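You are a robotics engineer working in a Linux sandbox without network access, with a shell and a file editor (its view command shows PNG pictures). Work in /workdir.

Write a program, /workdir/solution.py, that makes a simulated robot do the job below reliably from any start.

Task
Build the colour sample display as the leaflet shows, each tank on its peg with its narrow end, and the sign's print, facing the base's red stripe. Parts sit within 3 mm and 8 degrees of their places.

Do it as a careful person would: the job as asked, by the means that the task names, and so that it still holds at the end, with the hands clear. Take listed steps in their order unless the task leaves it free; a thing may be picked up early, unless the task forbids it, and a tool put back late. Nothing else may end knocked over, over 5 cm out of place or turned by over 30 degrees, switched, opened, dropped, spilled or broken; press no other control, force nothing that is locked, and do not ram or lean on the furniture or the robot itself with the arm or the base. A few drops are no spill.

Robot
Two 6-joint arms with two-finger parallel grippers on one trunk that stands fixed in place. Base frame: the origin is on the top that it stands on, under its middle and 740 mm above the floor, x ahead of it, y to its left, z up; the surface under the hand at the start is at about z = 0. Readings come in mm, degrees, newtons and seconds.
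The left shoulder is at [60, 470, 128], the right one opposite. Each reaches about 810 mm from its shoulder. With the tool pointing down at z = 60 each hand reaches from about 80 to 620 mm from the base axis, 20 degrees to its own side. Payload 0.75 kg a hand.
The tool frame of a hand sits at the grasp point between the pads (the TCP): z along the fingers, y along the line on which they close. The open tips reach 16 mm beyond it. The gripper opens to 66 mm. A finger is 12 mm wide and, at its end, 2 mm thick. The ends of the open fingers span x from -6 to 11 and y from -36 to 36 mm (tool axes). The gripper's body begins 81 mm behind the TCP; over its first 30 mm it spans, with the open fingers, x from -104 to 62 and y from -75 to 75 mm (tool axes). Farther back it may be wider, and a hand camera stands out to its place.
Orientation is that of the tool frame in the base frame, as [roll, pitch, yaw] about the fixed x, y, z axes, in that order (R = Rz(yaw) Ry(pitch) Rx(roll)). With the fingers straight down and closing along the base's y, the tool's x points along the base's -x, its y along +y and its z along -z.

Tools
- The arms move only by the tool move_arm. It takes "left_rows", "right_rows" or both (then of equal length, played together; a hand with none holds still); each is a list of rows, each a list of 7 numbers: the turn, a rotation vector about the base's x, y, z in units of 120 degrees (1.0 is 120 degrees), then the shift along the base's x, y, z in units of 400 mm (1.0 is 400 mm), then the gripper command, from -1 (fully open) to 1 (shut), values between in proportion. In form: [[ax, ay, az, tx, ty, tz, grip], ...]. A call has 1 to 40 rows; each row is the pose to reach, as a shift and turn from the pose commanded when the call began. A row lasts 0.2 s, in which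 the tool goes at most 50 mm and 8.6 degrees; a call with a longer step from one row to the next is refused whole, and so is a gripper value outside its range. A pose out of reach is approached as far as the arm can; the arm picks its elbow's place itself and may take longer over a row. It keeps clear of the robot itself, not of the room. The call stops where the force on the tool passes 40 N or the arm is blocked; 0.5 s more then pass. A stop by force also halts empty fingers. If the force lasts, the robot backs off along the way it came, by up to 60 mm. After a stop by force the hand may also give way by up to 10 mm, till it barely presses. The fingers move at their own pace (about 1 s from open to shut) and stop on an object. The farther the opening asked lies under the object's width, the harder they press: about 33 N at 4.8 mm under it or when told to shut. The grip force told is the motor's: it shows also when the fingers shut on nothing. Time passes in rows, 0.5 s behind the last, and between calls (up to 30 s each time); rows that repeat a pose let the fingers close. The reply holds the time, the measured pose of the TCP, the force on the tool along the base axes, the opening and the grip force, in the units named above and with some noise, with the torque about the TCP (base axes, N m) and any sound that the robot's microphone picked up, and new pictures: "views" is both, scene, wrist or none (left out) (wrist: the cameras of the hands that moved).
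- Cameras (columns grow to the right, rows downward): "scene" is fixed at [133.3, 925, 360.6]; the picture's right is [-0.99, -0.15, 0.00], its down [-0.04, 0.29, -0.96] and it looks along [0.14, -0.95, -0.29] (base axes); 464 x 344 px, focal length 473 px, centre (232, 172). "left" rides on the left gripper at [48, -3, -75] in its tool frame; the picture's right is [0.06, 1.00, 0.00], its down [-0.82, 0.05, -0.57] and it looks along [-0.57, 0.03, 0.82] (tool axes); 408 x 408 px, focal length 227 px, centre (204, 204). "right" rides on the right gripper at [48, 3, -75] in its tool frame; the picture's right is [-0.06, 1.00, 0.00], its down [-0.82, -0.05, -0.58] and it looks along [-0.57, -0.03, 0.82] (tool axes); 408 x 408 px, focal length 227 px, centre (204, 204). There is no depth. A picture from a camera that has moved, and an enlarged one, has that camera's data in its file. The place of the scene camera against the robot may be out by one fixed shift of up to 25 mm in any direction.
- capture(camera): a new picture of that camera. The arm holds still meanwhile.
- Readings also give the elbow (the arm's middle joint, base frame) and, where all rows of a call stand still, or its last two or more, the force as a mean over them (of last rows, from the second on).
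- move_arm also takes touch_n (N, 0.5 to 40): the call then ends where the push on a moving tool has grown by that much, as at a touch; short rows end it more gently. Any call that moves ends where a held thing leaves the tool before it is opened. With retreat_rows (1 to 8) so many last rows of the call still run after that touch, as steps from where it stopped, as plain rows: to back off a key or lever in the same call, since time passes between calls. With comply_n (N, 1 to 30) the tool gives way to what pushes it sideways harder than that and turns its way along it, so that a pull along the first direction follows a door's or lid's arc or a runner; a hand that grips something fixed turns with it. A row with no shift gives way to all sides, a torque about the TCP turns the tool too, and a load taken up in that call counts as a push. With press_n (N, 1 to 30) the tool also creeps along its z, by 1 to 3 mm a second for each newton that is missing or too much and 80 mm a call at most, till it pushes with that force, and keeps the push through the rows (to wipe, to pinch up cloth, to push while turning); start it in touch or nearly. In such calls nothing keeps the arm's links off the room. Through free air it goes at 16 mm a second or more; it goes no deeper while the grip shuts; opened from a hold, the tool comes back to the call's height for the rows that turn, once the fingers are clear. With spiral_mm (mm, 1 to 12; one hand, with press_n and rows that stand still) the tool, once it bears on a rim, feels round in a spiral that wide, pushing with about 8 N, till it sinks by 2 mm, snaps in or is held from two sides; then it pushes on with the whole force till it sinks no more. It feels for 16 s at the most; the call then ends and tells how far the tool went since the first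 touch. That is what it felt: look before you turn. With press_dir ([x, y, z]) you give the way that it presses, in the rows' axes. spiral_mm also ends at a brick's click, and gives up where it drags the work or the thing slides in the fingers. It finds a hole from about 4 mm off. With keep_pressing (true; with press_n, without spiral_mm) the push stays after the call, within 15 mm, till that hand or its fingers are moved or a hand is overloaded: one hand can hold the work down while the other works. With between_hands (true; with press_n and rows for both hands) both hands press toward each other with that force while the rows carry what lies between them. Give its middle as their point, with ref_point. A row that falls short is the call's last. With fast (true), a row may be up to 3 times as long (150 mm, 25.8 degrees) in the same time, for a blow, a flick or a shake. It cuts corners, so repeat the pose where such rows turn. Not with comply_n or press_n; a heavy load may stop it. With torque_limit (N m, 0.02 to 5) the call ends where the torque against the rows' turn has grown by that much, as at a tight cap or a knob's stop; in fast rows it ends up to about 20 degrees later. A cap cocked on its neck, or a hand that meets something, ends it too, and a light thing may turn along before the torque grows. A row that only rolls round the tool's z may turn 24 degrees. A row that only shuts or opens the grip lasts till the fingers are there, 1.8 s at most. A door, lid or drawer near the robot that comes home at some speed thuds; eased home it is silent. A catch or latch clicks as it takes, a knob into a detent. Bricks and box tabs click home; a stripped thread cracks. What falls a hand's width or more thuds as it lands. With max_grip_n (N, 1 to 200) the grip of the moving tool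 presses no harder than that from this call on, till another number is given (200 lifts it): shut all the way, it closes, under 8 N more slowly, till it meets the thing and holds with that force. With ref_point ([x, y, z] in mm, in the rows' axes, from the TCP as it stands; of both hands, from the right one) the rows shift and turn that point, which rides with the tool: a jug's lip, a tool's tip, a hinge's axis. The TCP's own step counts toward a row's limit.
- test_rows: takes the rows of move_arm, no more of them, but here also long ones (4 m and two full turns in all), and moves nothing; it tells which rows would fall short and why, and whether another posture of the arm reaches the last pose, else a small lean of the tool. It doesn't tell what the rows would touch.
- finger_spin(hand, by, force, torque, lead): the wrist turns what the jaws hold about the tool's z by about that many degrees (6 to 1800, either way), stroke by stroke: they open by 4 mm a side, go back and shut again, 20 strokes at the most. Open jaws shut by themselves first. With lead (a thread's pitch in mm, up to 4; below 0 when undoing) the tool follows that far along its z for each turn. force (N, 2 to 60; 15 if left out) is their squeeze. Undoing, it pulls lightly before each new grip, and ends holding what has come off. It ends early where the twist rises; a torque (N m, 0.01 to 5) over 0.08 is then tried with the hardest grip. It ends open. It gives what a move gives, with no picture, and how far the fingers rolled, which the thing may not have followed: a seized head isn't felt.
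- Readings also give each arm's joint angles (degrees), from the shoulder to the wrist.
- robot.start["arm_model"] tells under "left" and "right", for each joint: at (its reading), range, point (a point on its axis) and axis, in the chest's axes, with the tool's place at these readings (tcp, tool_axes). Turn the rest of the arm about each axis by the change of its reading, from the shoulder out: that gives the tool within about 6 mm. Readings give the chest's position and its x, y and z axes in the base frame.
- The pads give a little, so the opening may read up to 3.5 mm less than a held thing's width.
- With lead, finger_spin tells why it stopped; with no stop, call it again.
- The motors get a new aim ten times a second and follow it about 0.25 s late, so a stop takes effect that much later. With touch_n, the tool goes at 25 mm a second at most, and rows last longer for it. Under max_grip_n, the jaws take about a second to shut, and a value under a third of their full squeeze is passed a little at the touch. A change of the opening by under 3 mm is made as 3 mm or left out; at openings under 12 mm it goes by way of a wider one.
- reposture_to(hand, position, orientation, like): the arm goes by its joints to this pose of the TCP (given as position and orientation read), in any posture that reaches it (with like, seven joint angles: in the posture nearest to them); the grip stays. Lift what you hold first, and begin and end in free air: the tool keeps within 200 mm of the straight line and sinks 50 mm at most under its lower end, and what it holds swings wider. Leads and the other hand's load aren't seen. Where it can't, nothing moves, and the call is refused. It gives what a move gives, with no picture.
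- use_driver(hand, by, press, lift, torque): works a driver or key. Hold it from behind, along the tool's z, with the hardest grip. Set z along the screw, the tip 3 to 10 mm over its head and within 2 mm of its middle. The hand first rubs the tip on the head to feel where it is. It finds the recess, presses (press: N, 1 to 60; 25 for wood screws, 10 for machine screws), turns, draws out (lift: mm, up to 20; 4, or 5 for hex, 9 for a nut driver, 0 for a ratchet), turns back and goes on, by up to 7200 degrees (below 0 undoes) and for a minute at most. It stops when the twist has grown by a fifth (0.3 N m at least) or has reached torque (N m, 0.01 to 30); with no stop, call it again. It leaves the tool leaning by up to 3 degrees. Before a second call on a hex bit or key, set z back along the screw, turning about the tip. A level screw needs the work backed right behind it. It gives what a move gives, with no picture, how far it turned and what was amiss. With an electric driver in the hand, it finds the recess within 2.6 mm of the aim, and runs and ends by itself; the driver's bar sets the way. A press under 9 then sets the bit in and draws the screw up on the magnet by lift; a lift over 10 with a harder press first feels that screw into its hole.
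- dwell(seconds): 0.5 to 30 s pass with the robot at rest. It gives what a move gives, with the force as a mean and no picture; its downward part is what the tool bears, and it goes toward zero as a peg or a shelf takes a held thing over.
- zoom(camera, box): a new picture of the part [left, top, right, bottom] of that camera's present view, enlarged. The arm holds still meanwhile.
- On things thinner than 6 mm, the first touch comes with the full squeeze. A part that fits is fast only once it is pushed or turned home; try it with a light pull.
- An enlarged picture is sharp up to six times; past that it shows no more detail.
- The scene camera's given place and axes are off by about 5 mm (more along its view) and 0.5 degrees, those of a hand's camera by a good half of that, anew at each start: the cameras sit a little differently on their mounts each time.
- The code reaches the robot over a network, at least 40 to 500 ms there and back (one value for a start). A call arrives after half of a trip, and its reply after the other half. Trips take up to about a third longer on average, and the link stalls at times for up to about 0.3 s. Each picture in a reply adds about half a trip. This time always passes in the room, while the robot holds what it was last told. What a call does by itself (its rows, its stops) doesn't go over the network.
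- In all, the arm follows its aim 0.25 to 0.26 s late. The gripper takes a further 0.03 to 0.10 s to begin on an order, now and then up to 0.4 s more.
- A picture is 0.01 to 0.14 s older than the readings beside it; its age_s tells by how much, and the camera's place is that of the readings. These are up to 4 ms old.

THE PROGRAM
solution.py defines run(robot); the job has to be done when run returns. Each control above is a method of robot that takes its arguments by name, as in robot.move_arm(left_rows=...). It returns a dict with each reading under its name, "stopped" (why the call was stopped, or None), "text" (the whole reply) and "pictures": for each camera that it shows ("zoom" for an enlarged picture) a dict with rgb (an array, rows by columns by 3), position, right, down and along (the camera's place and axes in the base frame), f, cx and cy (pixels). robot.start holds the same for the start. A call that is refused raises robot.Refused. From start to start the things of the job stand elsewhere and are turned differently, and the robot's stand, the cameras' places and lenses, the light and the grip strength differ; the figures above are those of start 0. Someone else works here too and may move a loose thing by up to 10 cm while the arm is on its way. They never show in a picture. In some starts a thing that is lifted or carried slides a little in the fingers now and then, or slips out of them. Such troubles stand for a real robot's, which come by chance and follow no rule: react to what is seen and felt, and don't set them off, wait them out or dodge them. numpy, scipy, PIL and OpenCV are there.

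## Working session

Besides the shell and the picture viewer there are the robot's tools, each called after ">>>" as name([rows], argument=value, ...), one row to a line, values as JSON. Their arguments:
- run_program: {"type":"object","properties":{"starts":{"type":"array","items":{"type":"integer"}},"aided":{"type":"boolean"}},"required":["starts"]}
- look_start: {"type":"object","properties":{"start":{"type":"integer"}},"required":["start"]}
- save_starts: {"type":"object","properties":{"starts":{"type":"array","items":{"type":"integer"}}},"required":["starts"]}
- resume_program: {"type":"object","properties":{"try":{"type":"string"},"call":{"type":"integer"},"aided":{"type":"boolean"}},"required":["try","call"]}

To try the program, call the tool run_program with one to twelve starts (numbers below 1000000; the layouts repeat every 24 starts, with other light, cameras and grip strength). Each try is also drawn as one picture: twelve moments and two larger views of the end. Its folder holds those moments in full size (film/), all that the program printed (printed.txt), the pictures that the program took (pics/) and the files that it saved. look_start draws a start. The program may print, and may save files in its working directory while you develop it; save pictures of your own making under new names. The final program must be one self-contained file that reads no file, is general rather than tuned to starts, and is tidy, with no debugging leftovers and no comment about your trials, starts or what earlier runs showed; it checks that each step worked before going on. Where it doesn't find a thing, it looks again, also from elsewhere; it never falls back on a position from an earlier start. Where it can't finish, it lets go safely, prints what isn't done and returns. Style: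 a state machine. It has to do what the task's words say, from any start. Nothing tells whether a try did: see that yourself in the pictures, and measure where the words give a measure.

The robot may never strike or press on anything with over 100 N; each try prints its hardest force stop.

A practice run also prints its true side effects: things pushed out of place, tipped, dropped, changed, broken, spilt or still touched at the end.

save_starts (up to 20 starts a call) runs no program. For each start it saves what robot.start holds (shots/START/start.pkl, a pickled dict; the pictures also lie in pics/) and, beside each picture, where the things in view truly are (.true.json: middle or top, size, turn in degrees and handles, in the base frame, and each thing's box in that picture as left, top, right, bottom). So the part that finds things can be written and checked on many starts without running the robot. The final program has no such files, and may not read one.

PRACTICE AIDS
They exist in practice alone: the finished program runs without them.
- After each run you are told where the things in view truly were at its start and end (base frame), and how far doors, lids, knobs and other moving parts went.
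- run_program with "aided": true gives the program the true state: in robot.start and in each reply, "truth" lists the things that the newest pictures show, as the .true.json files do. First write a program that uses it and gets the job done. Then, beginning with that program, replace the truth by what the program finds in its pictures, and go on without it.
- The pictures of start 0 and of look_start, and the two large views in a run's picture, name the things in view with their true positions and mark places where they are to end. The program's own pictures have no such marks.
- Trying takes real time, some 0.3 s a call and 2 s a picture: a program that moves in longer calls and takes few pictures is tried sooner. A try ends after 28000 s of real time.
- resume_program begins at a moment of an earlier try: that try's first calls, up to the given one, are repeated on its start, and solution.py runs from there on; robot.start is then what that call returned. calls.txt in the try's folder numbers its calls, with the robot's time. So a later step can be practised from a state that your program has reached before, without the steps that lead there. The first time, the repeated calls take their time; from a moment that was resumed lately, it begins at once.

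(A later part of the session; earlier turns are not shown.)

```bash
cd /workdir; cat src/a_geom.py src/b_shapes.py
```

```text
"""Builds the colour sample display with two soft arms and their hand cameras.

The arms first calibrate themselves on the base. Every part is then found by its colour, measured by fitting its
outline, picked, measured again against its seat, crept into place and checked. Builder holds the state machine.
"""
import collections
import copy
import itertools

import cv2
import numpy as np
from scipy.linalg import block_diag, eigh
from scipy.optimize import least_squares
from scipy.spatial import ConvexHull
from scipy.spatial.transform import Rotation

cv2.setNumThreads(1)

# ----------------------------------------------------------------------------------------------
# Rigid motions. A pose is a 4x4 matrix, lengths are in mm, angles in degrees.
# ----------------------------------------------------------------------------------------------
X, Y, Z = np.eye(3)
RAD = np.pi / 180


def turn_about(axis, angle):
    angle = np.asarray(angle) * RAD
    i, j = (axis + 1) % 3, (axis + 2) % 3
    R = np.zeros(angle.shape + (3, 3))
    R[..., axis, axis] = 1
    R[..., i, i] = R[..., j, j] = np.cos(angle)
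    R[..., j, i] = np.sin(angle)
    R[..., i, j] = -R[..., j, i]
    return R


def rx(angle):
    return turn_about(0, angle)


def ry(angle):
    return turn_about(1, angle)


def rz(angle):
    return turn_about(2, angle)


def pose(p=(0, 0, 0), R=np.eye(3)):
    T = np.zeros(np.broadcast_shapes(np.shape(p)[:-1], R.shape[:-2]) + (4, 4))
    T[..., :3, :3], T[..., :3, 3], T[..., 3, 3] = R, p, 1
    return T


def inv(T):
    return np.linalg.inv(T)


def apply(T, points):
    shift = T[:3, 3] if T.ndim == 2 else T[:, None, :3, 3]
    return np.asarray(points, float) @ np.swapaxes(T[..., :3, :3], -1, -2) + shift


def nudge(T, x):
    """T turned by x[:3] about its own origin and shifted by x[3:], both in the outer axes."""
    return pose(T[..., :3, 3] + x[..., 3:], Rotation.from_rotvec(x[..., :3], degrees=True).as_matrix() @ T[..., :3, :3])


def motion(x, origin):
    """The motion that turns by x[:3] about origin and shifts by x[3:]."""
    return nudge(pose(origin), x) @ pose(-origin)


def difference(A, B):
    """The x for which nudge(B, x) is A."""
    turn = Rotation.from_matrix(A[..., :3, :3] @ np.swapaxes(B[..., :3, :3], -1, -2)).as_rotvec(degrees=True)
    return np.concatenate([turn, A[..., :3, 3] - B[..., :3, 3]], -1)


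def shifted(T, shift):
    return pose(shift) @ T


def norm(v):
    return float(np.linalg.norm(v))


def unit(v):
    return v / (np.linalg.norm(v, axis=-1, keepdims=True) + 1e-12)


def yaw_of(T):
    return np.degrees(np.arctan2(T[1, 0] - T[0, 1], T[0, 0] + T[1, 1]))


def tilt_of(T):
    return np.degrees(np.arccos(np.clip(T[2, 2], -1, 1)))


def level(T):
    """The upright axes that keep the heading of T's x or y, whichever lies flatter."""
    x, y = T[:3, 0], T[:3, 1]
    return rz(np.degrees(np.arctan2(x[1], x[0]) if abs(x[2]) < abs(y[2]) else np.arctan2(-y[0], y[1])))


def play(T, turn, shift, frame=None):
    """Spread of the pose T: rows of turns and shifts about the axes and origin of frame (else the outer axes)."""
    frame = pose(T[:3, 3]) if frame is None else frame
    axes = frame[:3, :3].T
    turns = axes * np.broadcast_to(turn, 3)[:, None]
    shifts = axes * np.broadcast_to(shift, 3)[:, None]
    return np.block([[turns, np.cross(turns * RAD, T[:3, 3] - frame[:3, 3])], [np.zeros((3, 3)), shifts]])


def grid(*axes):
    return np.array(list(itertools.product(*axes)), float)


def upright(yaw, lean=0.0, roll=0.0):
    """Tool axes with the fingers down and the camera looking towards yaw; lean tips the fingers that way."""
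    return rz(yaw) @ ry(-lean) @ rx(roll) @ np.diag([-1.0, 1, -1])


HALF_TURN = pose(R=rz(180))


# ----------------------------------------------------------------------------------------------
# The shapes of the things. All parts stand square to the base when built: the stripe is at -y.
# ----------------------------------------------------------------------------------------------
def ring(corners):
    corners = np.asarray(corners, float)
    return list(zip(corners, np.roll(corners, -1, 0)))


def rectangle(x, y, z, half_x, half_y):
    return np.array([(x + i * half_x, y + j * half_y, z) for i, j in ((-1, -1), (1, -1), (1, 1), (-1, 1))], float)


def rounded(z, half_x, half_y, radius):
    """The straight pieces of a rectangle with rounded corners."""
    return ([((radius - half_x, s * half_y, z), (half_x - radius, s * half_y, z)) for s in (-1, 1)]
            + [((s * half_x, radius - half_y, z), (s * half_x, half_y - radius, z)) for s in (-1, 1)])


def prism(near, far):
    return ring(near) + ring(far) + list(zip(near, far))


def stud(x, y, z, half_y, height):
    """Edges and corners of a tab or peg with a chamfered end."""
    foot, neck = rectangle(x, y, z, 3, half_y), rectangle(x, y, z + height - 2 * np.sign(height), 3, half_y)
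    end = rectangle(x, y, z + height, 1.6, half_y - 1.4)
    return ring(end) + ring(neck) + list(zip(foot, neck)), np.vstack([foot, neck, end])


class Shape:
    """Straight edges to look for, and convex solids (given by their corners) that hide and block."""

    def __init__(self, edges, solids):
        self.edges, self.solids = np.array(edges, float).reshape(-1, 2, 3), solids
        self.corners = np.vstack(solids)
        self.box = grid(*zip(self.corners.min(0), self.corners.max(0)))
        self.middle = self.box.mean(0)
        hulls = [ConvexHull(solid) for solid in solids]
        faces = [np.unique(hull.equations.round(4), axis=0) for hull in hulls]
        self.planes = np.array([face[np.arange(max(map(len, faces))) % len(face)] for face in faces])
        skin = np.vstack([np.linspace(a, b, int(norm(b - a) / 9) + 2) for hull in hulls
                          for triangle in hull.points[hull.simplices] for a, b in ring(triangle)])
        skin = np.vstack([self.corners, skin])
        self.skin = skin[np.unique(np.floor(skin / 6), axis=0, return_index=True)[1]]
        runs = self.edges[:, 1] - self.edges[:, 0]
        pieces = np.clip(np.linalg.norm(runs, axis=1) * 3, 6, 500).astype(int)
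        self.owner = np.repeat(np.arange(len(runs)), pieces)
        self.first = np.cumsum(pieces) - pieces
        share = (np.arange(pieces.sum()) - self.first[self.owner] + 0.5) / pieces[self.owner]
        self.points = self.edges[self.owner, 0] + share[:, None] * runs[self.owner]
        self.steps = (runs / pieces[:, None])[self.owner]

    def edge_points(self, view, T, spacing):
        """Points along the edges, about spacing pixels apart and off the corners, with their tangents."""
        lengths = np.linalg.norm(view.project(apply(T, self.points + self.steps / 2))
                                 - view.project(apply(T, self.points - self.steps / 2)), axis=1)
        lengths = np.clip(lengths, 1e-6, 50)
        run = np.cumsum(lengths)
        run -= (run - lengths)[self.first][self.owner]
        total = np.add.reduceat(lengths, self.first)[self.owner]
        centred = (run - total / 2) / spacing
        keep = np.floor(centred) > np.floor(centred - lengths / spacing)
        keep &= abs(run - lengths / 2 - total / 2) < total / 2 - 2.5
        return self.points[keep], unit(self.steps[keep])

    def distances(self, points):
        """No more than the distance of each point from the shape; negative inside."""
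        heights = points @ self.planes[:, :, :3].reshape(-1, 3).T + self.planes[:, :, 3].ravel()
        return heights.reshape((len(points),) + self.planes.shape[:2]).max(2).min(1)


class Tank(Shape):
    """A smooth egg with a flat bottom. Its edges are its silhouette, and the filler cap or the bottom and its socket."""

    def __init__(self):
        angle = (np.arange(64) + 0.5) * np.pi / 32
        c, s = np.cos(angle), np.sin(angle)
        wide = c > 0
        x = 14.75 * np.sign(s) * abs(s) ** np.where(wide, 0.8, 0.93)
        y = np.where(wide, 17.5, -34.5) * abs(c) ** np.where(wide, 0.8, 1.25)
        rings = [np.c_[0.96 * x, 0.977 * (8.5 + y), 0 * x]]
        for rise in (0, 0.25, 0.45, 0.65, 0.85, 1.05, 1.25, 1.42):
            k = np.cos(rise)
            rings.append(np.c_[x * k ** 0.64, 11.3 - 2.8 * k + y * k ** np.where(wide, 0.74, 0.63),
                               np.full(64, 6.65 + 19.6 * np.sin(rise))])
        self.surface = np.vstack(rings)
        self.top = [np.c_[4.15 * c, 9.8 + 4.15 * s, np.full(64, 27)][::2]]
        self.bottom = [rings[0], rectangle(0, 0, 0, 3.4, 8.4)]
        super().__init__([], [np.array(rings)[[0, 2, 5, 7]][:, [0, 7, 16, 25, 31, 38, 47, 56]].reshape(-1, 3)])

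    def edge_points(self, view, T, spacing):
        points, tangents = [], []
        facing = unit(view.eye - T[:3, 3]) @ T[:3, 2]
        for cloud in [self.surface] + (self.top if facing > 0.4 else self.bottom if facing < -0.25 else []):
            uv = np.clip(view.project(apply(T, cloud)), -2000, 2000)
            a = cv2.convexHull(uv.astype(np.float32), returnPoints=False)[:, 0]
            b = np.roll(a, -1)
            lengths = np.linalg.norm(uv[b] - uv[a], axis=1) + 1e-9
            ends = np.cumsum(lengths)
            marks = np.arange(0, ends[-1], spacing)
            i = np.searchsorted(ends, marks)
            points.append(cloud[b[i]] + ((ends[i] - marks) / lengths[i])[:, None] * (cloud[a[i]] - cloud[b[i]]))
            tangents.append(unit(cloud[b[i]] - cloud[a[i]]))
        return np.vstack(points), np.vstack(tangents)


class Group(Shape):
    """Several bodies, given as (shape, pose), taken as one."""

    def __init__(self, members):
        self.members = members
        super().__init__([], [apply(T, solid) for shape, T in members for solid in shape.solids])

    def edge_points(self, view, T, spacing):
        pieces = [(P, *shape.edge_points(view, T @ P, spacing)) for shape, P in self.members]
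        return (np.vstack([apply(P, points) for P, points, _ in pieces]),
                np.vstack([tangents @ P[:3, :3].T for P, _, tangents in pieces]))


def base_shape(open_slots):
    edges = rounded(0, 140, 88, 6) + rounded(-20, 140, 88, 6) + ring(rectangle(0, -78.6, 0.5, 128.7, 5.7))
    for x in open_slots:
        edges += ring(rectangle(x, 8, 0, 3.6, 40.6))
    return Shape(edges, [grid((-140, 140), (-88, 88), (-20, 0))])


def panel_shape():
    profile = np.array([(0, 39, 0), (0, 73, 0), (0, 73, 104), (0, 64, 104), (0, 63.1, 102.5), (0, 63.1, 76),
                        (0, 58.9, 76), (0, 58.9, 102.5), (0, 58, 104), (0, 49, 104), (0, 49, 68), (0, -13, 68),
                        (0, -13, 30), (0, -73, 30), (0, -73, 0), (0, -41, 0)])
    edges = [(a + x * X, b + x * X) for a, b in zip(profile, profile[1:]) for x in (-3, 3)]
    edges += [(corner - 3 * X, corner + 3 * X) for corner in profile]
    solids = [grid((-3, 3), ys, (0, top)) for ys, top in
              (((-73, 73), 30), ((-13, 73), 68), ((49, 73), 76), ((49, 58.9), 104), ((63.1, 73), 104))]
    for tab in ((-45, 30, 9, 8), (19, 68, 9, 8), (-1, 0, 40, -13)):
        more, solid = stud(0, *tab)
        edges, solids = edges + more, solids + [solid]
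    return Shape(edges, solids)


def shelf_shape():
    edges, solids = rounded(0, 127, 28, 3) + rounded(-6, 127, 28, 3), [grid((-127, 127), (-28, 28), (-6, 0))]
    for x in (-114, 114):
        edges += ring(rectangle(x, 0, 0, 3.6, 9.6))
    for x in PEGS:
        more, solid = stud(x, 0, 0, 8, 8.4)
        edges, solids = edges + more + ring(solid[:4]), solids + [solid]
    return Shape(edges, solids)


def sign_shape():
    bar = [(-105, -1.7, 29.6), (105, -1.7, 29.6), (105, -1.7, 34), (-105, -1.7, 34)]
    return Shape(prism(rectangle(0, 0, 0, 125, 1.5), rectangle(0, 0, 72, 125, 1.5)) + ring(bar),
                 [grid((-125, 125), (-1.5, 1.5), (0, 72))])


def leaflet_shape():
    sheet = np.array([(-210, 0, 3), (210, 0, 3), (210, 183, 264), (-210, 183, 264)])
    return Shape(ring(sheet), [np.vstack([sheet, sheet + (0, 3, -2), rectangle(0, 190, 0, 210, 3)])])


def solid_shape(*solids):
    return Shape([], list(solids))


# The leaflet's rows of tanks, from left to right for someone who faces the stripe.
UPPER_ROW, LOWER_ROW = ('blue', 'purple', 'black', 'white'), ('red', 'orange', 'yellow', 'green')
PEGS, SLOTS = (-81, -27, 27, 81), (-114, 114)
BASE, PANEL, SHELF, SIGN, TANK = base_shape(SLOTS), panel_shape(), shelf_shape(), sign_shape(), Tank()
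LEAFLET = leaflet_shape()
RACK = Shape(ring(rectangle(0, 0, 0, 62, 137)), [grid((-62, 62), (-137, 137), (-18, 0))])
BASE_TOP, RACK_TOP = 20.0, 18.0
IN_RACK = pose((0, 9, 0)), pose((-45, 9, 0)), pose((45, 0, -14), rz(90))

# The room: the corners of the table at their farthest, and what stands on it besides the job.
TABLE = np.array([(-60, -700), (800, 520)])
OCTAGON = np.array([(np.cos(angle), np.sin(angle), 0) for angle in (np.arange(8) + 0.5) * np.pi / 4])
FIXTURES = solid_shape(grid((-150, 55), (-55, 55), (0, 800)),
                       *(np.vstack([radius * OCTAGON + (60, y, z) for z in (0, top)])
                         for y in (-470, 470) for radius, top in ((112, 22), (66, 100))))

# The hand, in tool axes. A finger's y counts from its gripping face.
PAD, TIP = np.array([4.0, 0, 11]), 15.5
FINGER = np.array([(x, y, z) for z, xs, ys in ((TIP, (-1.5, 9.5), (0, 2)), (0, (-7.5, 12.5), (0, 8)),
                                               (-20, (-16, 17.5), (1.5, 18)), (-40, (-23, 25), (3, 26)),
                                               (-55, (-28, 30.5), (4, 28.5)), (-75, (-21, 21), (4, 28.5)))
                   for x in xs for y in ys])
HAND_BOXES = (((-20, 20), (-78, 78), (-107, -75)), ((20, 60), (-12, 12), (-92, -71)),
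              ((-118, -36), (-25, 25), (-145, -95)), ((-38, 32), (-32, 32), (-235, -107)))
FOREARM_BOX, UPPER_ARM_BOX = ((-35, 35), (-38, 38), (0, 300)), ((-30, 85), (-45, 45), (-128, 330))


def fingers_at(opening, corners=FINGER):
    return [(corners + opening / 2 * Y) * (1, side, 1) for side in (-1, 1)]


def packed(box):
    """Spheres (x, y, z, radius) that fill a box."""
    radius = 0.6 * min(high - low for low, high in box)
    axes = [np.linspace(low + 0.7 * radius, high - 0.7 * radius, int((high - low) / radius - 0.4) + 1)
            if high - low > 2 * radius else [(low + high) / 2] for low, high in box]
    return grid(*axes, [radius])


FINGER_SKIN = np.vstack([np.linspace(FINGER[k], FINGER[k + 4], 4, endpoint=False) for k in range(20)])
HAND_SPHERES = np.vstack([packed(box) for box in HAND_BOXES])
HAND_BODY = solid_shape(*(grid(*box) for box in HAND_BOXES))
ONE_FINGER = solid_shape(FINGER)
LINKS = [(solid_shape(grid(*box)), packed(box)) for box in (UPPER_ARM_BOX, FOREARM_BOX)]
ELBOW_SPHERES = LINKS[0][1][LINKS[0][1][:, 2] > 150]

# The robot keeps these spheres on a hand out of a drum (radius, top) round its arm's foot.
GUARD_SPHERES, GUARD_DRUM = np.array([(5, -31, 2, 21), (5, 31, 2, 21), (0, -37, -57, 44), (0, 37, -57, 44)]), (103, 81)
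```

```bash
cd /workdir; cat src/c_fit.py; cat dev/build.py
```

```text
# ----------------------------------------------------------------------------------------------
# Pictures, and fitting a known shape to their edges
# ----------------------------------------------------------------------------------------------
BINS = 8
POINTS_ALIKE = 6  # so many neighbours along an edge share their error


def sample(image, uv):
    uv = uv.astype(np.float32)
    return cv2.remap(image, uv[..., 0], uv[..., 1], cv2.INTER_CUBIC, borderMode=cv2.BORDER_REPLICATE)


class Camera:
    """An arm's camera at the joint vector q: its pose T, and as blind what the robot itself hides."""

    def __init__(self, arm, q, picture=None):
        picture = picture or arm.robot.start['pictures'][arm.name]
        self.arm, self.q, self.f = arm, q, picture['f']
        self.stance = arm.opening, arm.other.q, arm.other.opening
        self.centre = np.array([picture['cx'], picture['cy']]) - 0.5
        self.size = np.array(picture['rgb'].shape[1::-1])
        self.follow_calibration()

    def follow_calibration(self):
        self.T = self.arm.camera_at(self.q)
        self.blind = cv2.dilate(self.mask(self.arm.covers(self.q, *self.stance)), np.ones((5, 5), np.uint8))

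    @property
    def eye(self):
        return self.T[:3, 3]

    def moved(self, M):
        camera = copy.copy(self)
        camera.T = M @ self.T
        return camera

    def project(self, points):
        local = (np.asarray(points, float) - self.eye) @ self.T[:3, :3]
        return local[..., :2] / np.maximum(local[..., 2:], 1e-2) * self.f + self.centre

    def mask(self, solids):
        """The pixels that these convex solids, given by their corners, take up."""
        mask = np.zeros(self.size[::-1], np.uint8)
        for corners in solids:
            depth = (corners - self.eye) @ self.T[:3, 2] - 4
            front, behind = corners[depth > 0], corners[depth <= 0]
            if len(front):
                share = depth[depth > 0, None] / (depth[depth > 0, None] - depth[depth <= 0])
                cuts = front[:, None] + share[..., None] * (behind - front[:, None])
                uv = np.clip(self.project(np.vstack([front, cuts.reshape(-1, 3)])), -30000, 30000)
                cv2.fillConvexPoly(mask, cv2.convexHull(np.round(uv).astype(np.int32)), 1)
        return mask

    def jacobian(self, points, origin):
        """How the pixels of points move when their body is nudged about origin: (n, 2, 6)."""
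        local = (points - self.eye) @ self.T[:3, :3]
        axes, depth = self.T[:3, :3].T, local[:, 2, None, None]
        shift = self.f / depth * (axes[:2] - local[:, :2, None] / depth * axes[2])
        return np.concatenate([np.cross((points - origin)[:, None], shift) * RAD, shift], 2)

    def rays(self, uv):
        xy = (np.asarray(uv, float) - self.centre) / self.f
        return np.concatenate([xy, np.ones(xy.shape[:-1] + (1,))], -1) @ self.T[:3, :3].T

    def on_plane(self, uv, height):
        rays = self.rays(uv)
        return self.eye + rays * ((height - self.eye[2]) / np.minimum(rays[..., 2:], -1e-3))

    def sees(self, points, margin=4):
        uv = self.project(points)
        inside = ((uv >= margin) & (uv <= self.size - 1 - margin)).all(-1)
        u, v = np.moveaxis(np.where(inside[..., None], uv, 0).round().astype(int), -1, 0)
        return inside & (self.blind[v, u] == 0) & ((points - self.eye) @ self.T[:3, 2] > 10)


class View(Camera):
    """A camera with the picture that it has just taken."""

    def __init__(self, arm, picture):
        super().__init__(arm, arm.q, picture)
        self.rgb = picture['rgb']
        self.image = cv2.GaussianBlur(16 * np.sqrt(self.rgb.astype(np.float32) + 6), (0, 0), 0.8)
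        gx, gy = (cv2.Sobel(self.image, cv2.CV_32F, *d) / 8 for d in ((1, 0), (0, 1)))
        strongest = (gx ** 2 + gy ** 2).argmax(2)[..., None]
        self.gx, self.gy = (np.take_along_axis(g, strongest, 2)[..., 0] for g in (gx, gy))
        self.noise = max(0.35, float(np.percentile(np.hypot(self.gx, self.gy), 35)))
        self.distances = self.hues = self.shade = None

    def edge_distances(self):
        """Per direction of its normal, the distance to the nearest edge: (weak/strong, BINS, rows, cols)."""
        if self.distances is None:
            direction = np.arctan2(self.gy, self.gx) / np.pi * BINS
            gx, gy = (self.gx * 64).astype(np.int16), (self.gy * 64).astype(np.int16)
            self.distances = np.empty((2, BINS) + self.blind.shape, np.uint8)
            for level, limit in enumerate((1.0 + 2 * self.noise, 4.5 + 2 * self.noise)):
                edges = (cv2.Canny(gx, gy, 48 * limit, 64 * limit, L2gradient=True) > 0) & (self.blind == 0)
                for k in range(BINS):
                    mine = edges & (abs((direction - k + BINS / 2) % BINS - BINS / 2) < 0.9)
                    distance = cv2.distanceTransform((~mine).astype(np.uint8), cv2.DIST_L2, 5)
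                    self.distances[level, k] = 4 * np.minimum(distance, 63)
        return self.distances

    def edges_across(self, uv, normals, reach):
        """Along each normal: where the likeliest edge within reach lies, and how clear it is (0..1)."""
        steps = np.arange(-reach - 1, reach + 1.01, 0.5)
        along = normals[:, None] * steps[:, None] + uv[:, None]
        side = normals[:, None, ::-1] * [-2, 2]
        profile = sum(sample(self.image, along + k * side) for k in (-1, 0, 1)) / 3
        slope = np.linalg.norm(profile[:, 2:] - profile[:, :-2], axis=2)
        middle, steps = slope[:, 1:-1], steps[2:-2]
        peaks = (middle >= slope[:, 2:]) & (middle > slope[:, :-2])
        best = (peaks * np.sqrt(middle) * np.exp(-(steps / (0.75 * reach)) ** 2)).argmax(1)
        rows = np.arange(len(uv))
        a, b, c = (slope[rows, best + k] for k in range(3))
        offset = steps[best] + np.clip(0.25 * (a - c) / (a - 2 * b + c - 1e-9), -0.25, 0.25)
        floor = 0.8 + 2 * self.noise
        return offset, peaks[rows, best] * np.clip((b - floor) / (1.5 * floor), 0, 1)


def unhidden(points, eye, bodies):
    """Which points can be seen from eye past the solids of the bodies, given as (shape, pose)."""
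    clear = np.ones(len(points), bool)
    for shape, T in bodies:
        back = inv(T)
        local, origin = apply(back, points), apply(back, eye)
        ways = unit(local - origin)
        aside = np.linalg.norm(np.cross(ways, shape.middle - origin), axis=1)
        close = np.flatnonzero(clear & (aside < norm(shape.box[0] - shape.middle)))
        local = local[close]
        near = local @ shape.planes[:, :, :3].reshape(-1, 3).T + shape.planes[:, :, 3].ravel() + 0.1
        near = near.reshape((len(local),) + shape.planes.shape[:2])
        far = shape.planes[:, :, :3] @ origin + shape.planes[:, :, 3] + 0.1
        crossing = near / (near - far + 1e-12)
        enter = np.where(near > far, crossing, 0).max(2, initial=0)
        leave = np.where(near < far, crossing, 1).min(2, initial=1)
        clear[close] = ~(enter < leave).any(1)
    return clear


def outline(view, shape, T, others, spacing):
    """The shape's edge points that the view should show, in the shape's frame, with their normals there."""
    points, tangents = shape.edge_points(view, T, spacing)
    world = apply(T, points)
    keep = np.flatnonzero(view.sees(world))
    keep = keep[unhidden(world[keep], view.eye, [(shape, T), *others])]
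    along = view.project(world[keep] + 0.01 * tangents[keep] @ T[:3, :3].T) - view.project(world[keep])
    return points[keep], unit(along[:, ::-1] * [-1, 1])


class Fit:
    """A fitted pose T, its covariance, and the share of the expected edge points that were found.

    loose is the nudge against which the fewest of the expected points were found, and weakest their share.
    """

    def __init__(self, T, covariance, agreement, loose=None, weakest=1.0):
        self.T, self.covariance, self.loose, self.weakest = T, covariance, loose, weakest
        self.found = float(agreement.sum())
        self.quality, self.score = self.found / (len(agreement) + 4), 2 * self.found - len(agreement)


def edge_misses(view, shape, T, others, reach, origin):
    """For each point of the outline: how a nudge about origin moves it, how far off its edge lies, and how clearly."""
    points, normals = outline(view, shape, T, others, 4)
    if not len(points):
        return np.zeros((0, 6)), np.zeros(0), np.zeros(0)
    world = apply(T, points)
    return (np.einsum('ni,nij->nj', normals, view.jacobian(world, origin)),
            *view.edges_across(view.project(world), normals, reach))


def robust_step(misses, information, away, reach):
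    """One Gauss-Newton step that disregards stray edges, its Hessian, and how well each point then agrees."""
    J, offset, weight = map(np.concatenate, zip(*misses))
    step = np.zeros(len(away))
    for scale in np.geomspace(reach, reach / 4, 5):
        robust = weight / (1 + ((offset - J @ step) / scale) ** 2) ** 2
        hessian = (J.T * robust) @ J + information
        step = np.linalg.solve(hessian, J.T @ (robust * offset) - information @ away)
    return step, hessian, np.sqrt(weight) * np.exp(-((offset - J @ step) / 1.3) ** 4)


def information_of(spread):
    return np.linalg.inv(spread.T @ spread + 1e-6 * np.eye(6))


def refine(views, shape, T, prior, spread, others=(), reaches=(5, 3, 2, 2)):
    """Draws the outline onto the edges next to it, tied loosely to the prior pose."""
    for reach in reaches:
        misses = [edge_misses(view, shape, T, others, reach, T[:3, 3]) for view in views]
        step, hessian, agreement = robust_step(misses, information_of(spread), difference(T, prior), reach)
        T = nudge(T, step)
    J, known = np.vstack([J for J, _, _ in misses]), information_of(spread)
    shares, ways = eigh((J.T * agreement) @ J + 20 * known, J.T @ J + 20 * known)
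    loose = ways[:, 0] / np.sqrt(ways[:, 0] @ known @ ways[:, 0])
    return Fit(T, np.linalg.inv(hessian), agreement, loose, shares[0])


def relate(sightings, spreads, x, origin, reaches):
    """Refines several small motions x about origin at once, each tied to nought by its spread.

    A sighting is (view, shape, pose, what may hide it, the sign with which each motion shifts it in that view).
    Returns the motions, their covariance, and for each sighting how well its points agree.
    """
    information = POINTS_ALIKE * block_diag(*map(information_of, spreads))
    for reach in reaches:
        misses = []
        for view, shape, T, others, signs in sightings:
            J, *seen = edge_misses(view, shape, motion(signs @ x, origin) @ T, others, reach, origin)
            misses.append((np.kron(signs, J), *seen))
        step, hessian, agreement = robust_step(misses, information, x.ravel(), reach)
        x = x + step.reshape(x.shape)
    ends = np.cumsum([len(J) for J, _, _ in misses])
    return x, POINTS_ALIKE * np.linalg.inv(hessian), np.split(agreement, ends[:-1])


def search(views, shape, T, spread, others, rng):
    """A few well-separated poses within the spread at which the outline meets edges of its direction."""
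    probes, across = [], []
    for view in views:
        points, normals = outline(view, shape, T, others, 4)
        pick = rng.permutation(len(points))[:300 // len(views)]
        if len(pick):
            world = apply(T, points[pick])
            direction = np.round(np.arctan2(normals[pick, 1], normals[pick, 0]) / np.pi * BINS).astype(int) % BINS
            probes.append((view, view.project(world), view.jacobian(world, T[:3, 3]) @ spread.T, direction))
            across.append(np.einsum('ni,nij->nj', normals[pick], probes[-1][2]))
    if not probes:
        return [T]
    flow, across = np.concatenate([probe[2] for probe in probes]).reshape(-1, len(spread)), np.vstack(across)
    metric = flow.T @ flow / len(across)
    gains, modes = np.linalg.eigh(metric)
    gains = np.sqrt(np.maximum(gains, 1e-9))
    leverage = (across * np.linalg.solve(across.T @ across + 30 * np.eye(len(spread)), across.T).T).sum(1)
    weights = (0.25 / len(across) + 0.25 * leverage / (leverage.sum() + 1e-9)).astype(np.float32)

    def score(z, blur):
        closeness = np.exp(-0.5 * (np.arange(256) / 4 / blur) ** 2).astype(np.float32)
        marks = []
        for view, uv, J, direction in probes:
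            moved = (z @ J.reshape(-1, len(spread)).T).reshape(len(z), -1, 2) + uv + 0.5
            u, v = (np.clip(moved[..., k], 0, view.size[k] - 1).astype(int) for k in range(2))
            marks.append(closeness[view.edge_distances()[:, direction, v, u]].sum(0))
        return np.hstack(marks) @ weights - 0.006 * (z ** 2).sum(1)

    def leaders(z, blur, count):
        z, chosen = z[np.argsort(-score(z, blur))], []
        while len(z) and len(chosen) < count:
            chosen.append(z[0])
            gap = z - z[0]
            z = z[((gap @ metric) * gap).sum(1) > (1.2 * blur) ** 2]
        return np.array(chosen)

    blur = np.clip(gains[-1] / 2.5, 1.5, 12)
    z = leaders(np.vstack([np.zeros(len(spread)), 1.2 * rng.standard_normal((1500, len(spread)))]), blur, 12)
    for blur in np.geomspace(blur, 1.2, 6):
        jitter = rng.standard_normal((len(z), 70, len(spread))) * np.minimum(0.55 * blur / gains, 0.5)
        z = leaders(np.vstack([z, (z[:, None] + jitter @ modes.T).reshape(-1, len(spread))]), blur, 10)
    values = score(z, blur)
    return [nudge(T, x) for x in z[values > values[0] - 0.12][:4] @ spread]


def locate(views, shape, T, spread, others=(), enough=0.8):
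    """The best fit of the shape within the spread round T."""
    def merit(fit):
        away = difference(fit.T, T)
        return fit.quality + 0.1 * fit.weakest - 0.002 * away @ information_of(spread) @ away

    def improved(fit, centre, ways):
        starts = search(views, shape, centre, ways, others, rng)
        return max([fit] + [refine(views, shape, start, T, spread, others, (4, 2, 2)) for start in starts], key=merit)

    best, rng = refine(views, shape, T, T, spread, others), np.random.default_rng(0)
    if best.quality < enough:
        best = improved(best, T, spread)
    if best.quality < enough:
        best = improved(best, best.T, spread / 2)
    if best.weakest < 0.4:
        best = improved(best, best.T, 3 * best.loose[None])
    return best
import sys,glob
src=''.join(open(f).read() for f in sorted(glob.glob('/workdir/src/*.py')))
if len(sys.argv)>1:
    src+='\n\n'+open('/workdir/dev/rec.py').read()+''.join('\n\n'+open(a).read() for a in sys.argv[1:])
open('/workdir/solution.py','w').write(src)
```

```bash
cd /workdir; cat src/d_arm.py
```

```text
# ----------------------------------------------------------------------------------------------
# The arms: kinematics, calibration, and moving soft joints precisely
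# ----------------------------------------------------------------------------------------------
UPPER_ARM, FOREARM, HAND = np.array([59.55, 0, 300]), 300.0, 199.8
LOW, HIGH = np.array([-60, -42, 21, -100, 14, -171]), np.array([115, 72, 164, 100, 122, 171])
PARKED = np.array([14.0, -22, 100, 0, 102, 0])
SAG = np.array([0, 0.16, 0.10, 0.6, 0.2, 0.1])
TRAIL = np.array([0.31, 0.6, 0.45, 0.15, 0.16, 0.4])
FRICTION = np.array([0.25, 0.58, 0.33, 0.05, 0.08, 0.18])
MOST_SLACK, MOST_TURN = np.array([0.5, 2.0, 0.9, 0.6, 0.4, 0.4]), 0.7
TOUCH_FORCE, PRESS_FORCE = 2.0, 7.0
ERROR_SPREAD = np.r_[[0.35] * 3, [2.5] * 3, 1.2, 0.6, 0.6, 3.5, 2, 2, 0.06, 0.2, 0.3, 0.3, [3.5] * 3]
UNCALIBRATED_SLOP, MAX_OPENING, WRIST_AHEAD = 25.0, 66.0, 85.0
ROW_SHIFT, ROW_TURN, MAX_ROWS = 38.0, 8.0, 40


class Setback(Exception):
    """A step could not be made or did not work."""


class Bump(Setback):
    """The arm has met something."""


class DisplayMoved(Setback):
    """The display does not show where it stood."""


class RackMoved(Setback):
    """A part does not show where it stood in the rack."""


class BadHold(Setback):
    """The part can't be fitted as it is held."""


def camera_pose(picture):
    u, _, vt = np.linalg.svd(np.array([picture['right'], picture['down'], picture['along']], float).T)
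    return pose(picture['position'], u @ vt)


def line(A, B, step=12.0):
    """Poses from A (left out) to B along a straight line."""
    x = difference(B, A)
    count = int(max(norm(x[3:]) / step, norm(x[:3]) / 5)) + 1
    return np.array([nudge(A, x * (k + 1) / count) for k in range(count)])


class Arm:
    """One arm. Joint vectors q are as the motors read them; poses are true ones, after calibration."""

    def __init__(self, robot, name):
        self.robot, self.name = robot, name
        self.side = 1 if name == 'right' else -1
        self.shoulder = np.array(robot.start['arm_model'][name]['point'][1]) + robot.start['chest position']
        self.errors, self.slop = np.zeros(len(ERROR_SPREAD)), UNCALIBRATED_SLOP
        self.read(robot.start)
        picture = robot.start['pictures'][name]
        self.nominal_mount = inv(self.forward(self.q)) @ camera_pose(picture)
        self.f, self.pixels = picture['f'], len(picture['rgb'])
        self.aim, self.grip, self.bumps = self.resting_aim(self.q), -1.0, []
        self.other = self.wood = self.part = self.hold = self.grasp = self.way_out = None

    # Kinematics. These take one pose or joint vector, or an array of them.
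    def frames(self, q):
        """The frames of the upper arm, the forearm and the tool."""
        q = np.asarray(q).T
        upper = pose(self.shoulder, rz(self.side * q[0]) @ ry(q[1]))
        fore = upper @ pose(UPPER_ARM, ry(q[2]))
        wrist = fore @ pose(FOREARM * Z, rz(self.side * q[3]) @ ry(q[4]) @ rz(self.side * q[5]))
        return upper, fore, wrist @ pose(HAND * Z)

    def forward(self, q):
        return self.frames(q)[2]

    def inverse(self, T):
        x, y, z = (T[..., :3, 3] - HAND * T[..., :3, 2] - self.shoulder).T
        upper, bend = norm(UPPER_ARM), np.arctan2(UPPER_ARM[0], UPPER_ARM[2])
        cosine = (x ** 2 + y ** 2 + z ** 2 - upper ** 2 - FOREARM ** 2) / (2 * upper * FOREARM)
        elbow, waist = np.arccos(np.clip(cosine, -1, 1)), np.arctan2(y, x)
        lift = np.arctan2(np.hypot(x, y), z) - np.arctan2(FOREARM * np.sin(elbow), upper + FOREARM * np.cos(elbow))
        M = ry(-(lift + elbow) / RAD) @ rz(-waist / RAD) @ T[..., :3, :3]
        return np.degrees([self.side * waist, lift - bend, elbow + bend,
                           self.side * np.arctan2(M[..., 1, 2], M[..., 0, 2]), np.arccos(np.clip(M[..., 2, 2], -1, 1)),
                           self.side * np.arctan2(M[..., 2, 1], -M[..., 2, 0])]).T

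    def loads(self, q):
        """Roughly the torque of the arm's own weight on each joint, in N m."""
        upper, fore, tool = self.frames(q)
        elbow, wrist = fore[..., :3, 3], tool[..., :3, 3] - HAND * tool[..., :3, 2]
        outward = np.cross(upper[..., :3, 1], Z)
        twist = 0.9 * np.cross(Z, tool[..., :3, :3] @ [-10, 0, 100])
        about_elbow = (1.35 * (wrist - elbow) * outward + twist * upper[..., :3, 1]).sum(-1)
        about_shoulder = about_elbow + 2.28 * ((elbow - self.shoulder) * outward).sum(-1)
        axes = self.side * fore[..., :3, 2], unit(np.cross(fore[..., :3, 2], tool[..., :3, 2]))
        return 9.81e-3 * np.array([0 * about_elbow, about_shoulder, about_elbow,
                                   *((twist * axis).sum(-1) for axis in axes), 0 * about_elbow]).T

    def resting_aim(self, q):
        return q - SAG * self.loads(q)

    def true_joints(self, q, errors=None):
        """The errors: the camera's mount (6), the joints' offsets (6), their flex under load (4), a shift (3)."""
        errors = self.errors if errors is None else errors
        return q + errors[6:12] + np.r_[0, errors[12:16], 0] * (self.loads(q) - [0, 8, 4, 0, 0, 0])

    def true_frames(self, q, errors=None):
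        errors = self.errors if errors is None else errors
        return [pose(errors[16:]) @ T for T in self.frames(self.true_joints(q, errors))]

    def tool_at(self, q):
        return self.true_frames(q)[2]

    def camera_at(self, q, errors=None):
        errors = self.errors if errors is None else errors
        return self.true_frames(q, errors)[2] @ nudge(self.nominal_mount, errors[:6])

    def joints_for(self, T):
        q = self.inverse(pose(-self.errors[16:]) @ T)
        return 2 * q - self.true_joints(q)

    def room(self, T):
        """How many degrees the tightest joint has to spare at this pose; negative if out of reach."""
        q = self.inverse(pose(-self.errors[16:]) @ T) - self.errors[6:12]
        return np.minimum(q - LOW, HIGH - q).min(-1)

    @property
    def tool(self):
        return self.tool_at(self.q)

    @property
    def mount(self):
        return nudge(self.nominal_mount, self.errors[:6])

    def box_round(self, points):
        """The square of the camera's picture that holds the points, or None if that is nearly all of it."""
        local = apply(inv(self.camera_at(self.q)), points)
        uv = np.clip(local[:, :2] / np.maximum(local[:, 2:], 1) * self.f + self.pixels / 2, 0, self.pixels)
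        half = int(max(np.ptp(uv, axis=0).max() / 2 + 8, self.pixels / 12))
        u, v = np.clip((uv.min(0) + uv.max(0)) / 2, half, self.pixels - half).astype(int).tolist()
        return [u - half, v - half, u + half, v + half] if half < 0.45 * self.pixels else None

    # The room that the arm takes up
    def bodies(self, q=None, opening=None):
        """Its links as (shape, pose), the fingers first."""
        *links, tool = self.true_frames(self.q if q is None else q)
        return hand_bodies(tool, self.opening if opening is None else opening) + [
            (shape, T) for (shape, _), T in zip(LINKS, links)]

    def covers(self, q, opening, other_q, other_opening):
        """The solids of the robot that may be in this arm's picture."""
        bodies = self.bodies(q, opening)
        return [apply(T, solid) for shape, T in bodies[:2] + bodies[3:] + self.other.bodies(other_q, other_opening)
                for solid in shape.solids]

    def spheres(self, qs, opening, load=None):
        """For each joint vector, spheres (x, y, z, radius) over the arm and the points that its hand carries."""
        upper, fore, tool = self.true_frames(qs)
        sets = [(tool, hand_spheres(opening, load) + (0, 0, 0, self.slop)), (fore, LINKS[1][1]), (upper, ELBOW_SPHERES)]
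        return np.concatenate([placed(T, spheres) for T, spheres in sets], 1)

    def own_gaps(self, qs, opening, load=None):
        """For each joint vector, the room between the hand with its load and the arm's own foot and upper arm.

        The wrist also has to stay well ahead of the waist's axis, where the arm's posture would be ambiguous.
        """
        upper, _, tool = self.frames(qs)
        ahead = ((apply(tool, [-HAND * Z])[:, 0] - self.shoulder) * np.cross(upper[:, :3, 1], Z)).sum(1)
        x, y, z, radius = (placed(tool, GUARD_SPHERES) - (*self.shoulder[:2], 0, 0)).T
        foot = np.hypot(np.maximum(np.hypot(x, y) - GUARD_DRUM[0], 0), np.maximum(z - GUARD_DRUM[1], 0)) - radius
        spheres = placed(inv(upper) @ tool, hand_spheres(opening, load))
        return np.min([foot.min(0), gaps(spheres, [(LINKS[0][0], np.eye(4))]), ahead - WRIST_AHEAD], 0)

    # Moving
    def read(self, reply):
        R = Rotation.from_euler('xyz', reply[self.name + '_orientation'], degrees=True).as_matrix()
        self.q = self.inverse(pose(reply[self.name + '_position'], R))
        self.opening, self.force = reply[self.name + '_opening'], np.array(reply[self.name + '_wrist_force'])

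    def send(self, aims, **options):
        """One call through these joint aims."""
        steps = difference(self.forward(aims), self.forward(self.aim)) / ([120] * 3 + [400] * 3)
        rows = [[*map(float, step), self.grip] for step in steps]
        try:
            reply = self.robot.move_arm(**{self.name + '_rows': rows}, **options)
        except self.robot.Refused as refusal:
            raise Setback(str(refusal))
        self.aim = aims[-1]
        trouble = reply['stopped'] or next((reply[key] for key in reply if 'out of reach' in key), None)
        for arm in (self, self.other):
            arm.read(reply)
            if trouble:
                arm.aim = arm.resting_aim(arm.q)
        if trouble:
            raise (Bump if any(word in str(trouble) for word in ('blocked', 'force')) else Setback)(trouble)

    def rows_through(self, aims, speed):
        """Aims along the same way, one row apart at this speed, easing in and out."""
        fine = np.vstack([np.linspace(a, b, int(abs(b - a).max() / 4) + 1, endpoint=False)
                          for a, b in zip(aims, aims[1:])] + [aims[-1:]])
        poses = self.forward(fine)
        steps = difference(poses[1:], poses[:-1])
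        cost = np.maximum(np.linalg.norm(steps[:, :3], axis=1) / ROW_TURN,
                          np.linalg.norm(steps[:, 3:], axis=1) / (ROW_SHIFT * speed))
        run = np.r_[0, np.cumsum(cost + 1e-6)]
        ends = np.cumsum(np.r_[0.5, np.ones(int(run[-1] + 0.15)), 0.35])
        return np.array([np.interp(ends / ends[-1] * run[-1], run, joint) for joint in fine.T]).T

    def follow(self, targets, speed=1.0):
        """Moves through joint targets in free air, allowing for sag and friction."""
        way = np.vstack([self.q, targets])
        heading = np.clip(np.diff(way, axis=0) / 0.3, -1, 1)
        rows = self.rows_through(np.vstack([self.aim, self.resting_aim(way[1:]) + TRAIL * heading]), speed)
        for first in range(0, len(rows), MAX_ROWS):
            self.send(rows[first:first + MAX_ROWS])
        rest = self.resting_aim(self.q)
        sliding = (abs(heading[-1]) == 1) & (abs(self.q - way[0]) > 1)
        self.aim = np.where(sliding, (self.aim + rest + TRAIL * heading[-1]) / 2, self.aim)
        self.aim = np.clip(self.aim, rest - 1.3 * TRAIL, rest + 1.3 * TRAIL)

    def drive(self, route):
        """Follows a route from stop to stop. If the arm meets something, it notes the posture and goes back."""
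        for q in route:
            last_stop = self.q
            try:
                self.follow(q[None])
            except Bump:
                self.bumps.append(self.q)
                self.follow(last_stop[None], 0.5)
                raise

    def go(self, T, speed=1.0):
        """Moves the tool along a straight line."""
        way = line(self.tool, T)
        if self.room(way).min() < -3:
            raise Setback('out of reach')
        self.follow(self.joints_for(way), speed)

    def creep(self, T, keys, touching=False):
        """One small step that brings the key points (tool axes) to where T has them, sparing joints a reversal."""
        def measure(P):
            points = apply(P, keys) * (1, 1, 0.5) / np.sqrt(len(keys))
            return np.r_[points.ravel(), 0.8 / RAD * P[:3, :3].ravel()]

        if touching:
            turn = difference(T, self.tool)[:3]
            T = motion(np.r_[turn * min(MOST_TURN / norm(turn) - 1, 0), 0, 0, 0], apply(T, keys).mean(0)) @ T
        now = measure(self.tool)
        J = np.array([(measure(P) - now) / 0.01 for P in self.tool_at(self.q + 0.01 * np.eye(6))]).T
        slack, free = self.aim - self.resting_aim(self.q), np.ones(6, bool)
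        for _ in range(3):
            step = np.linalg.solve(J.T @ J * np.outer(free, free) + 0.1 * np.eye(6), free * (J.T @ (measure(T) - now)))
            free &= (step * slack >= 0) | (abs(step) * np.linalg.norm(J, axis=0) > 0.4)
        step = step * free * min(1, 5 / (abs(step).max() + 1e-9))
        step += np.sign(step) * np.maximum(FRICTION - slack * np.sign(step), 0)
        if touching:
            step += np.clip(slack, -MOST_SLACK, MOST_SLACK) - slack
        self.send(self.rows_through(np.array([self.aim, self.aim + step]), 0.25))
        if not touching:
            rest = self.resting_aim(self.q)
            self.aim = np.clip(self.aim, rest - 1.5 * FRICTION, rest + 1.5 * FRICTION)

    def misses(self, T, keys, up):
        """How far the key points are aside from where T has them, as vectors, and how far above."""
        errors = apply(self.tool, keys) - apply(T, keys)
        return errors - np.outer(errors @ up, up), (errors @ up).mean()

    def settle(self, T, keys, up, tolerance):
        """Creeps down onto T, against the direction up, or until it is borne. Returns how far off the keys end."""
        free = max(self.force @ up, 3)
        for steps_left in range(9, -1, -1):
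            aside, above = self.misses(T, keys, up)
            aside = np.linalg.norm(aside, axis=1).max()
            there = aside < tolerance * (1 + 0.4 * (steps_left < 5)) and -2.5 < above < 1.5
            if there or not steps_left or self.force @ up > free + PRESS_FORCE:
                return max(aside, abs(above))
            height = max(above - max(2, 0.55 * above), 0 if aside < 1.5 * tolerance else 1.2)
            self.creep(shifted(T, height * up), keys)

    def press(self, T, keys):
        """Creeps down to T until something bears the hand, giving way to what guides it from the side."""
        first, free, stalls = self.misses(T, keys, Z)[1], np.clip(self.force[2], 3, 7), 0
        for _ in range(16):
            aside, above = self.misses(T, keys, Z)
            if above < -1.5 or stalls == 2 or self.force[2] > free + PRESS_FORCE:
                break
            inside = first - above > 5
            given = inside * aside.mean(0) / max(norm(aside.mean(0)), 1)
            self.creep(shifted(T, given + max(above - (3.5 if inside else 2.2), -2.5) * Z), keys, touching=True)
            borne = above - self.misses(T, keys, Z)[1] < 0.6 and self.force[2] > free + TOUCH_FORCE
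            stalls = stalls + 1 if borne else 0

    def relax(self):
        """Takes the push off whatever the hand bears on."""
        rest = self.resting_aim(self.q)
        self.send(self.rows_through(np.array([self.aim, np.clip(self.aim, rest - FRICTION, rest + FRICTION)]), 0.25))

    def set_opening(self, opening):
        grip = float(np.clip(1 - 2 * opening / MAX_OPENING, -1, 1))
        if grip != self.grip:
            self.grip = grip
            self.send(self.aim[None])

    def grips(self, width):
        """Whether the shut fingers have something of that width between them."""
        return self.grip == 1 and abs(self.opening + 1 - width) < min(0.47 * width, 3.5)


def hand_bodies(tool, opening):
    mirror = np.diag([1.0, -1, 1])
    return [(ONE_FINGER, tool @ pose(side * opening / 2 * Y, R)) for side, R in ((-1, mirror), (1, np.eye(3)))] + [
        (HAND_BODY, tool)]


def hand_spheres(opening, load=None):
    points = np.vstack(fingers_at(opening, FINGER_SKIN) + ([] if load is None else [load]))
    return np.vstack([HAND_SPHERES, np.c_[points, np.zeros(len(points))]])


def placed(poses, spheres):
    radii = np.broadcast_to(spheres[:, 3:], (len(poses), len(spheres), 1))
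    return np.concatenate([apply(poses, spheres[:, :3]), radii], 2)


def gaps(spheres, bodies, most=30.0):
    """For each set of spheres, the least distance to the bodies, up to most."""
    flat = spheres.reshape(-1, 4)
    least = np.full(len(flat), most)
    low, high = (flat[:, :3] + side * (flat[:, 3:] + most) for side in (-1, 1))
    low, high = np.ascontiguousarray(low.T), np.ascontiguousarray(high.T)
    for shape, T in bodies:
        box = apply(T, shape.box)
        near = np.flatnonzero(((low < box.max(0)[:, None]) & (high > box.min(0)[:, None])).all(0))
        if len(near):
            distances = shape.distances(apply(inv(T), flat[near, :3])) - flat[near, 3]
            least[near] = np.minimum(least[near], distances)
    return least.reshape(spheres.shape[:2]).min(1)


def heights(spheres):
    return (spheres[..., 2] - spheres[..., 3]).min(1)
```

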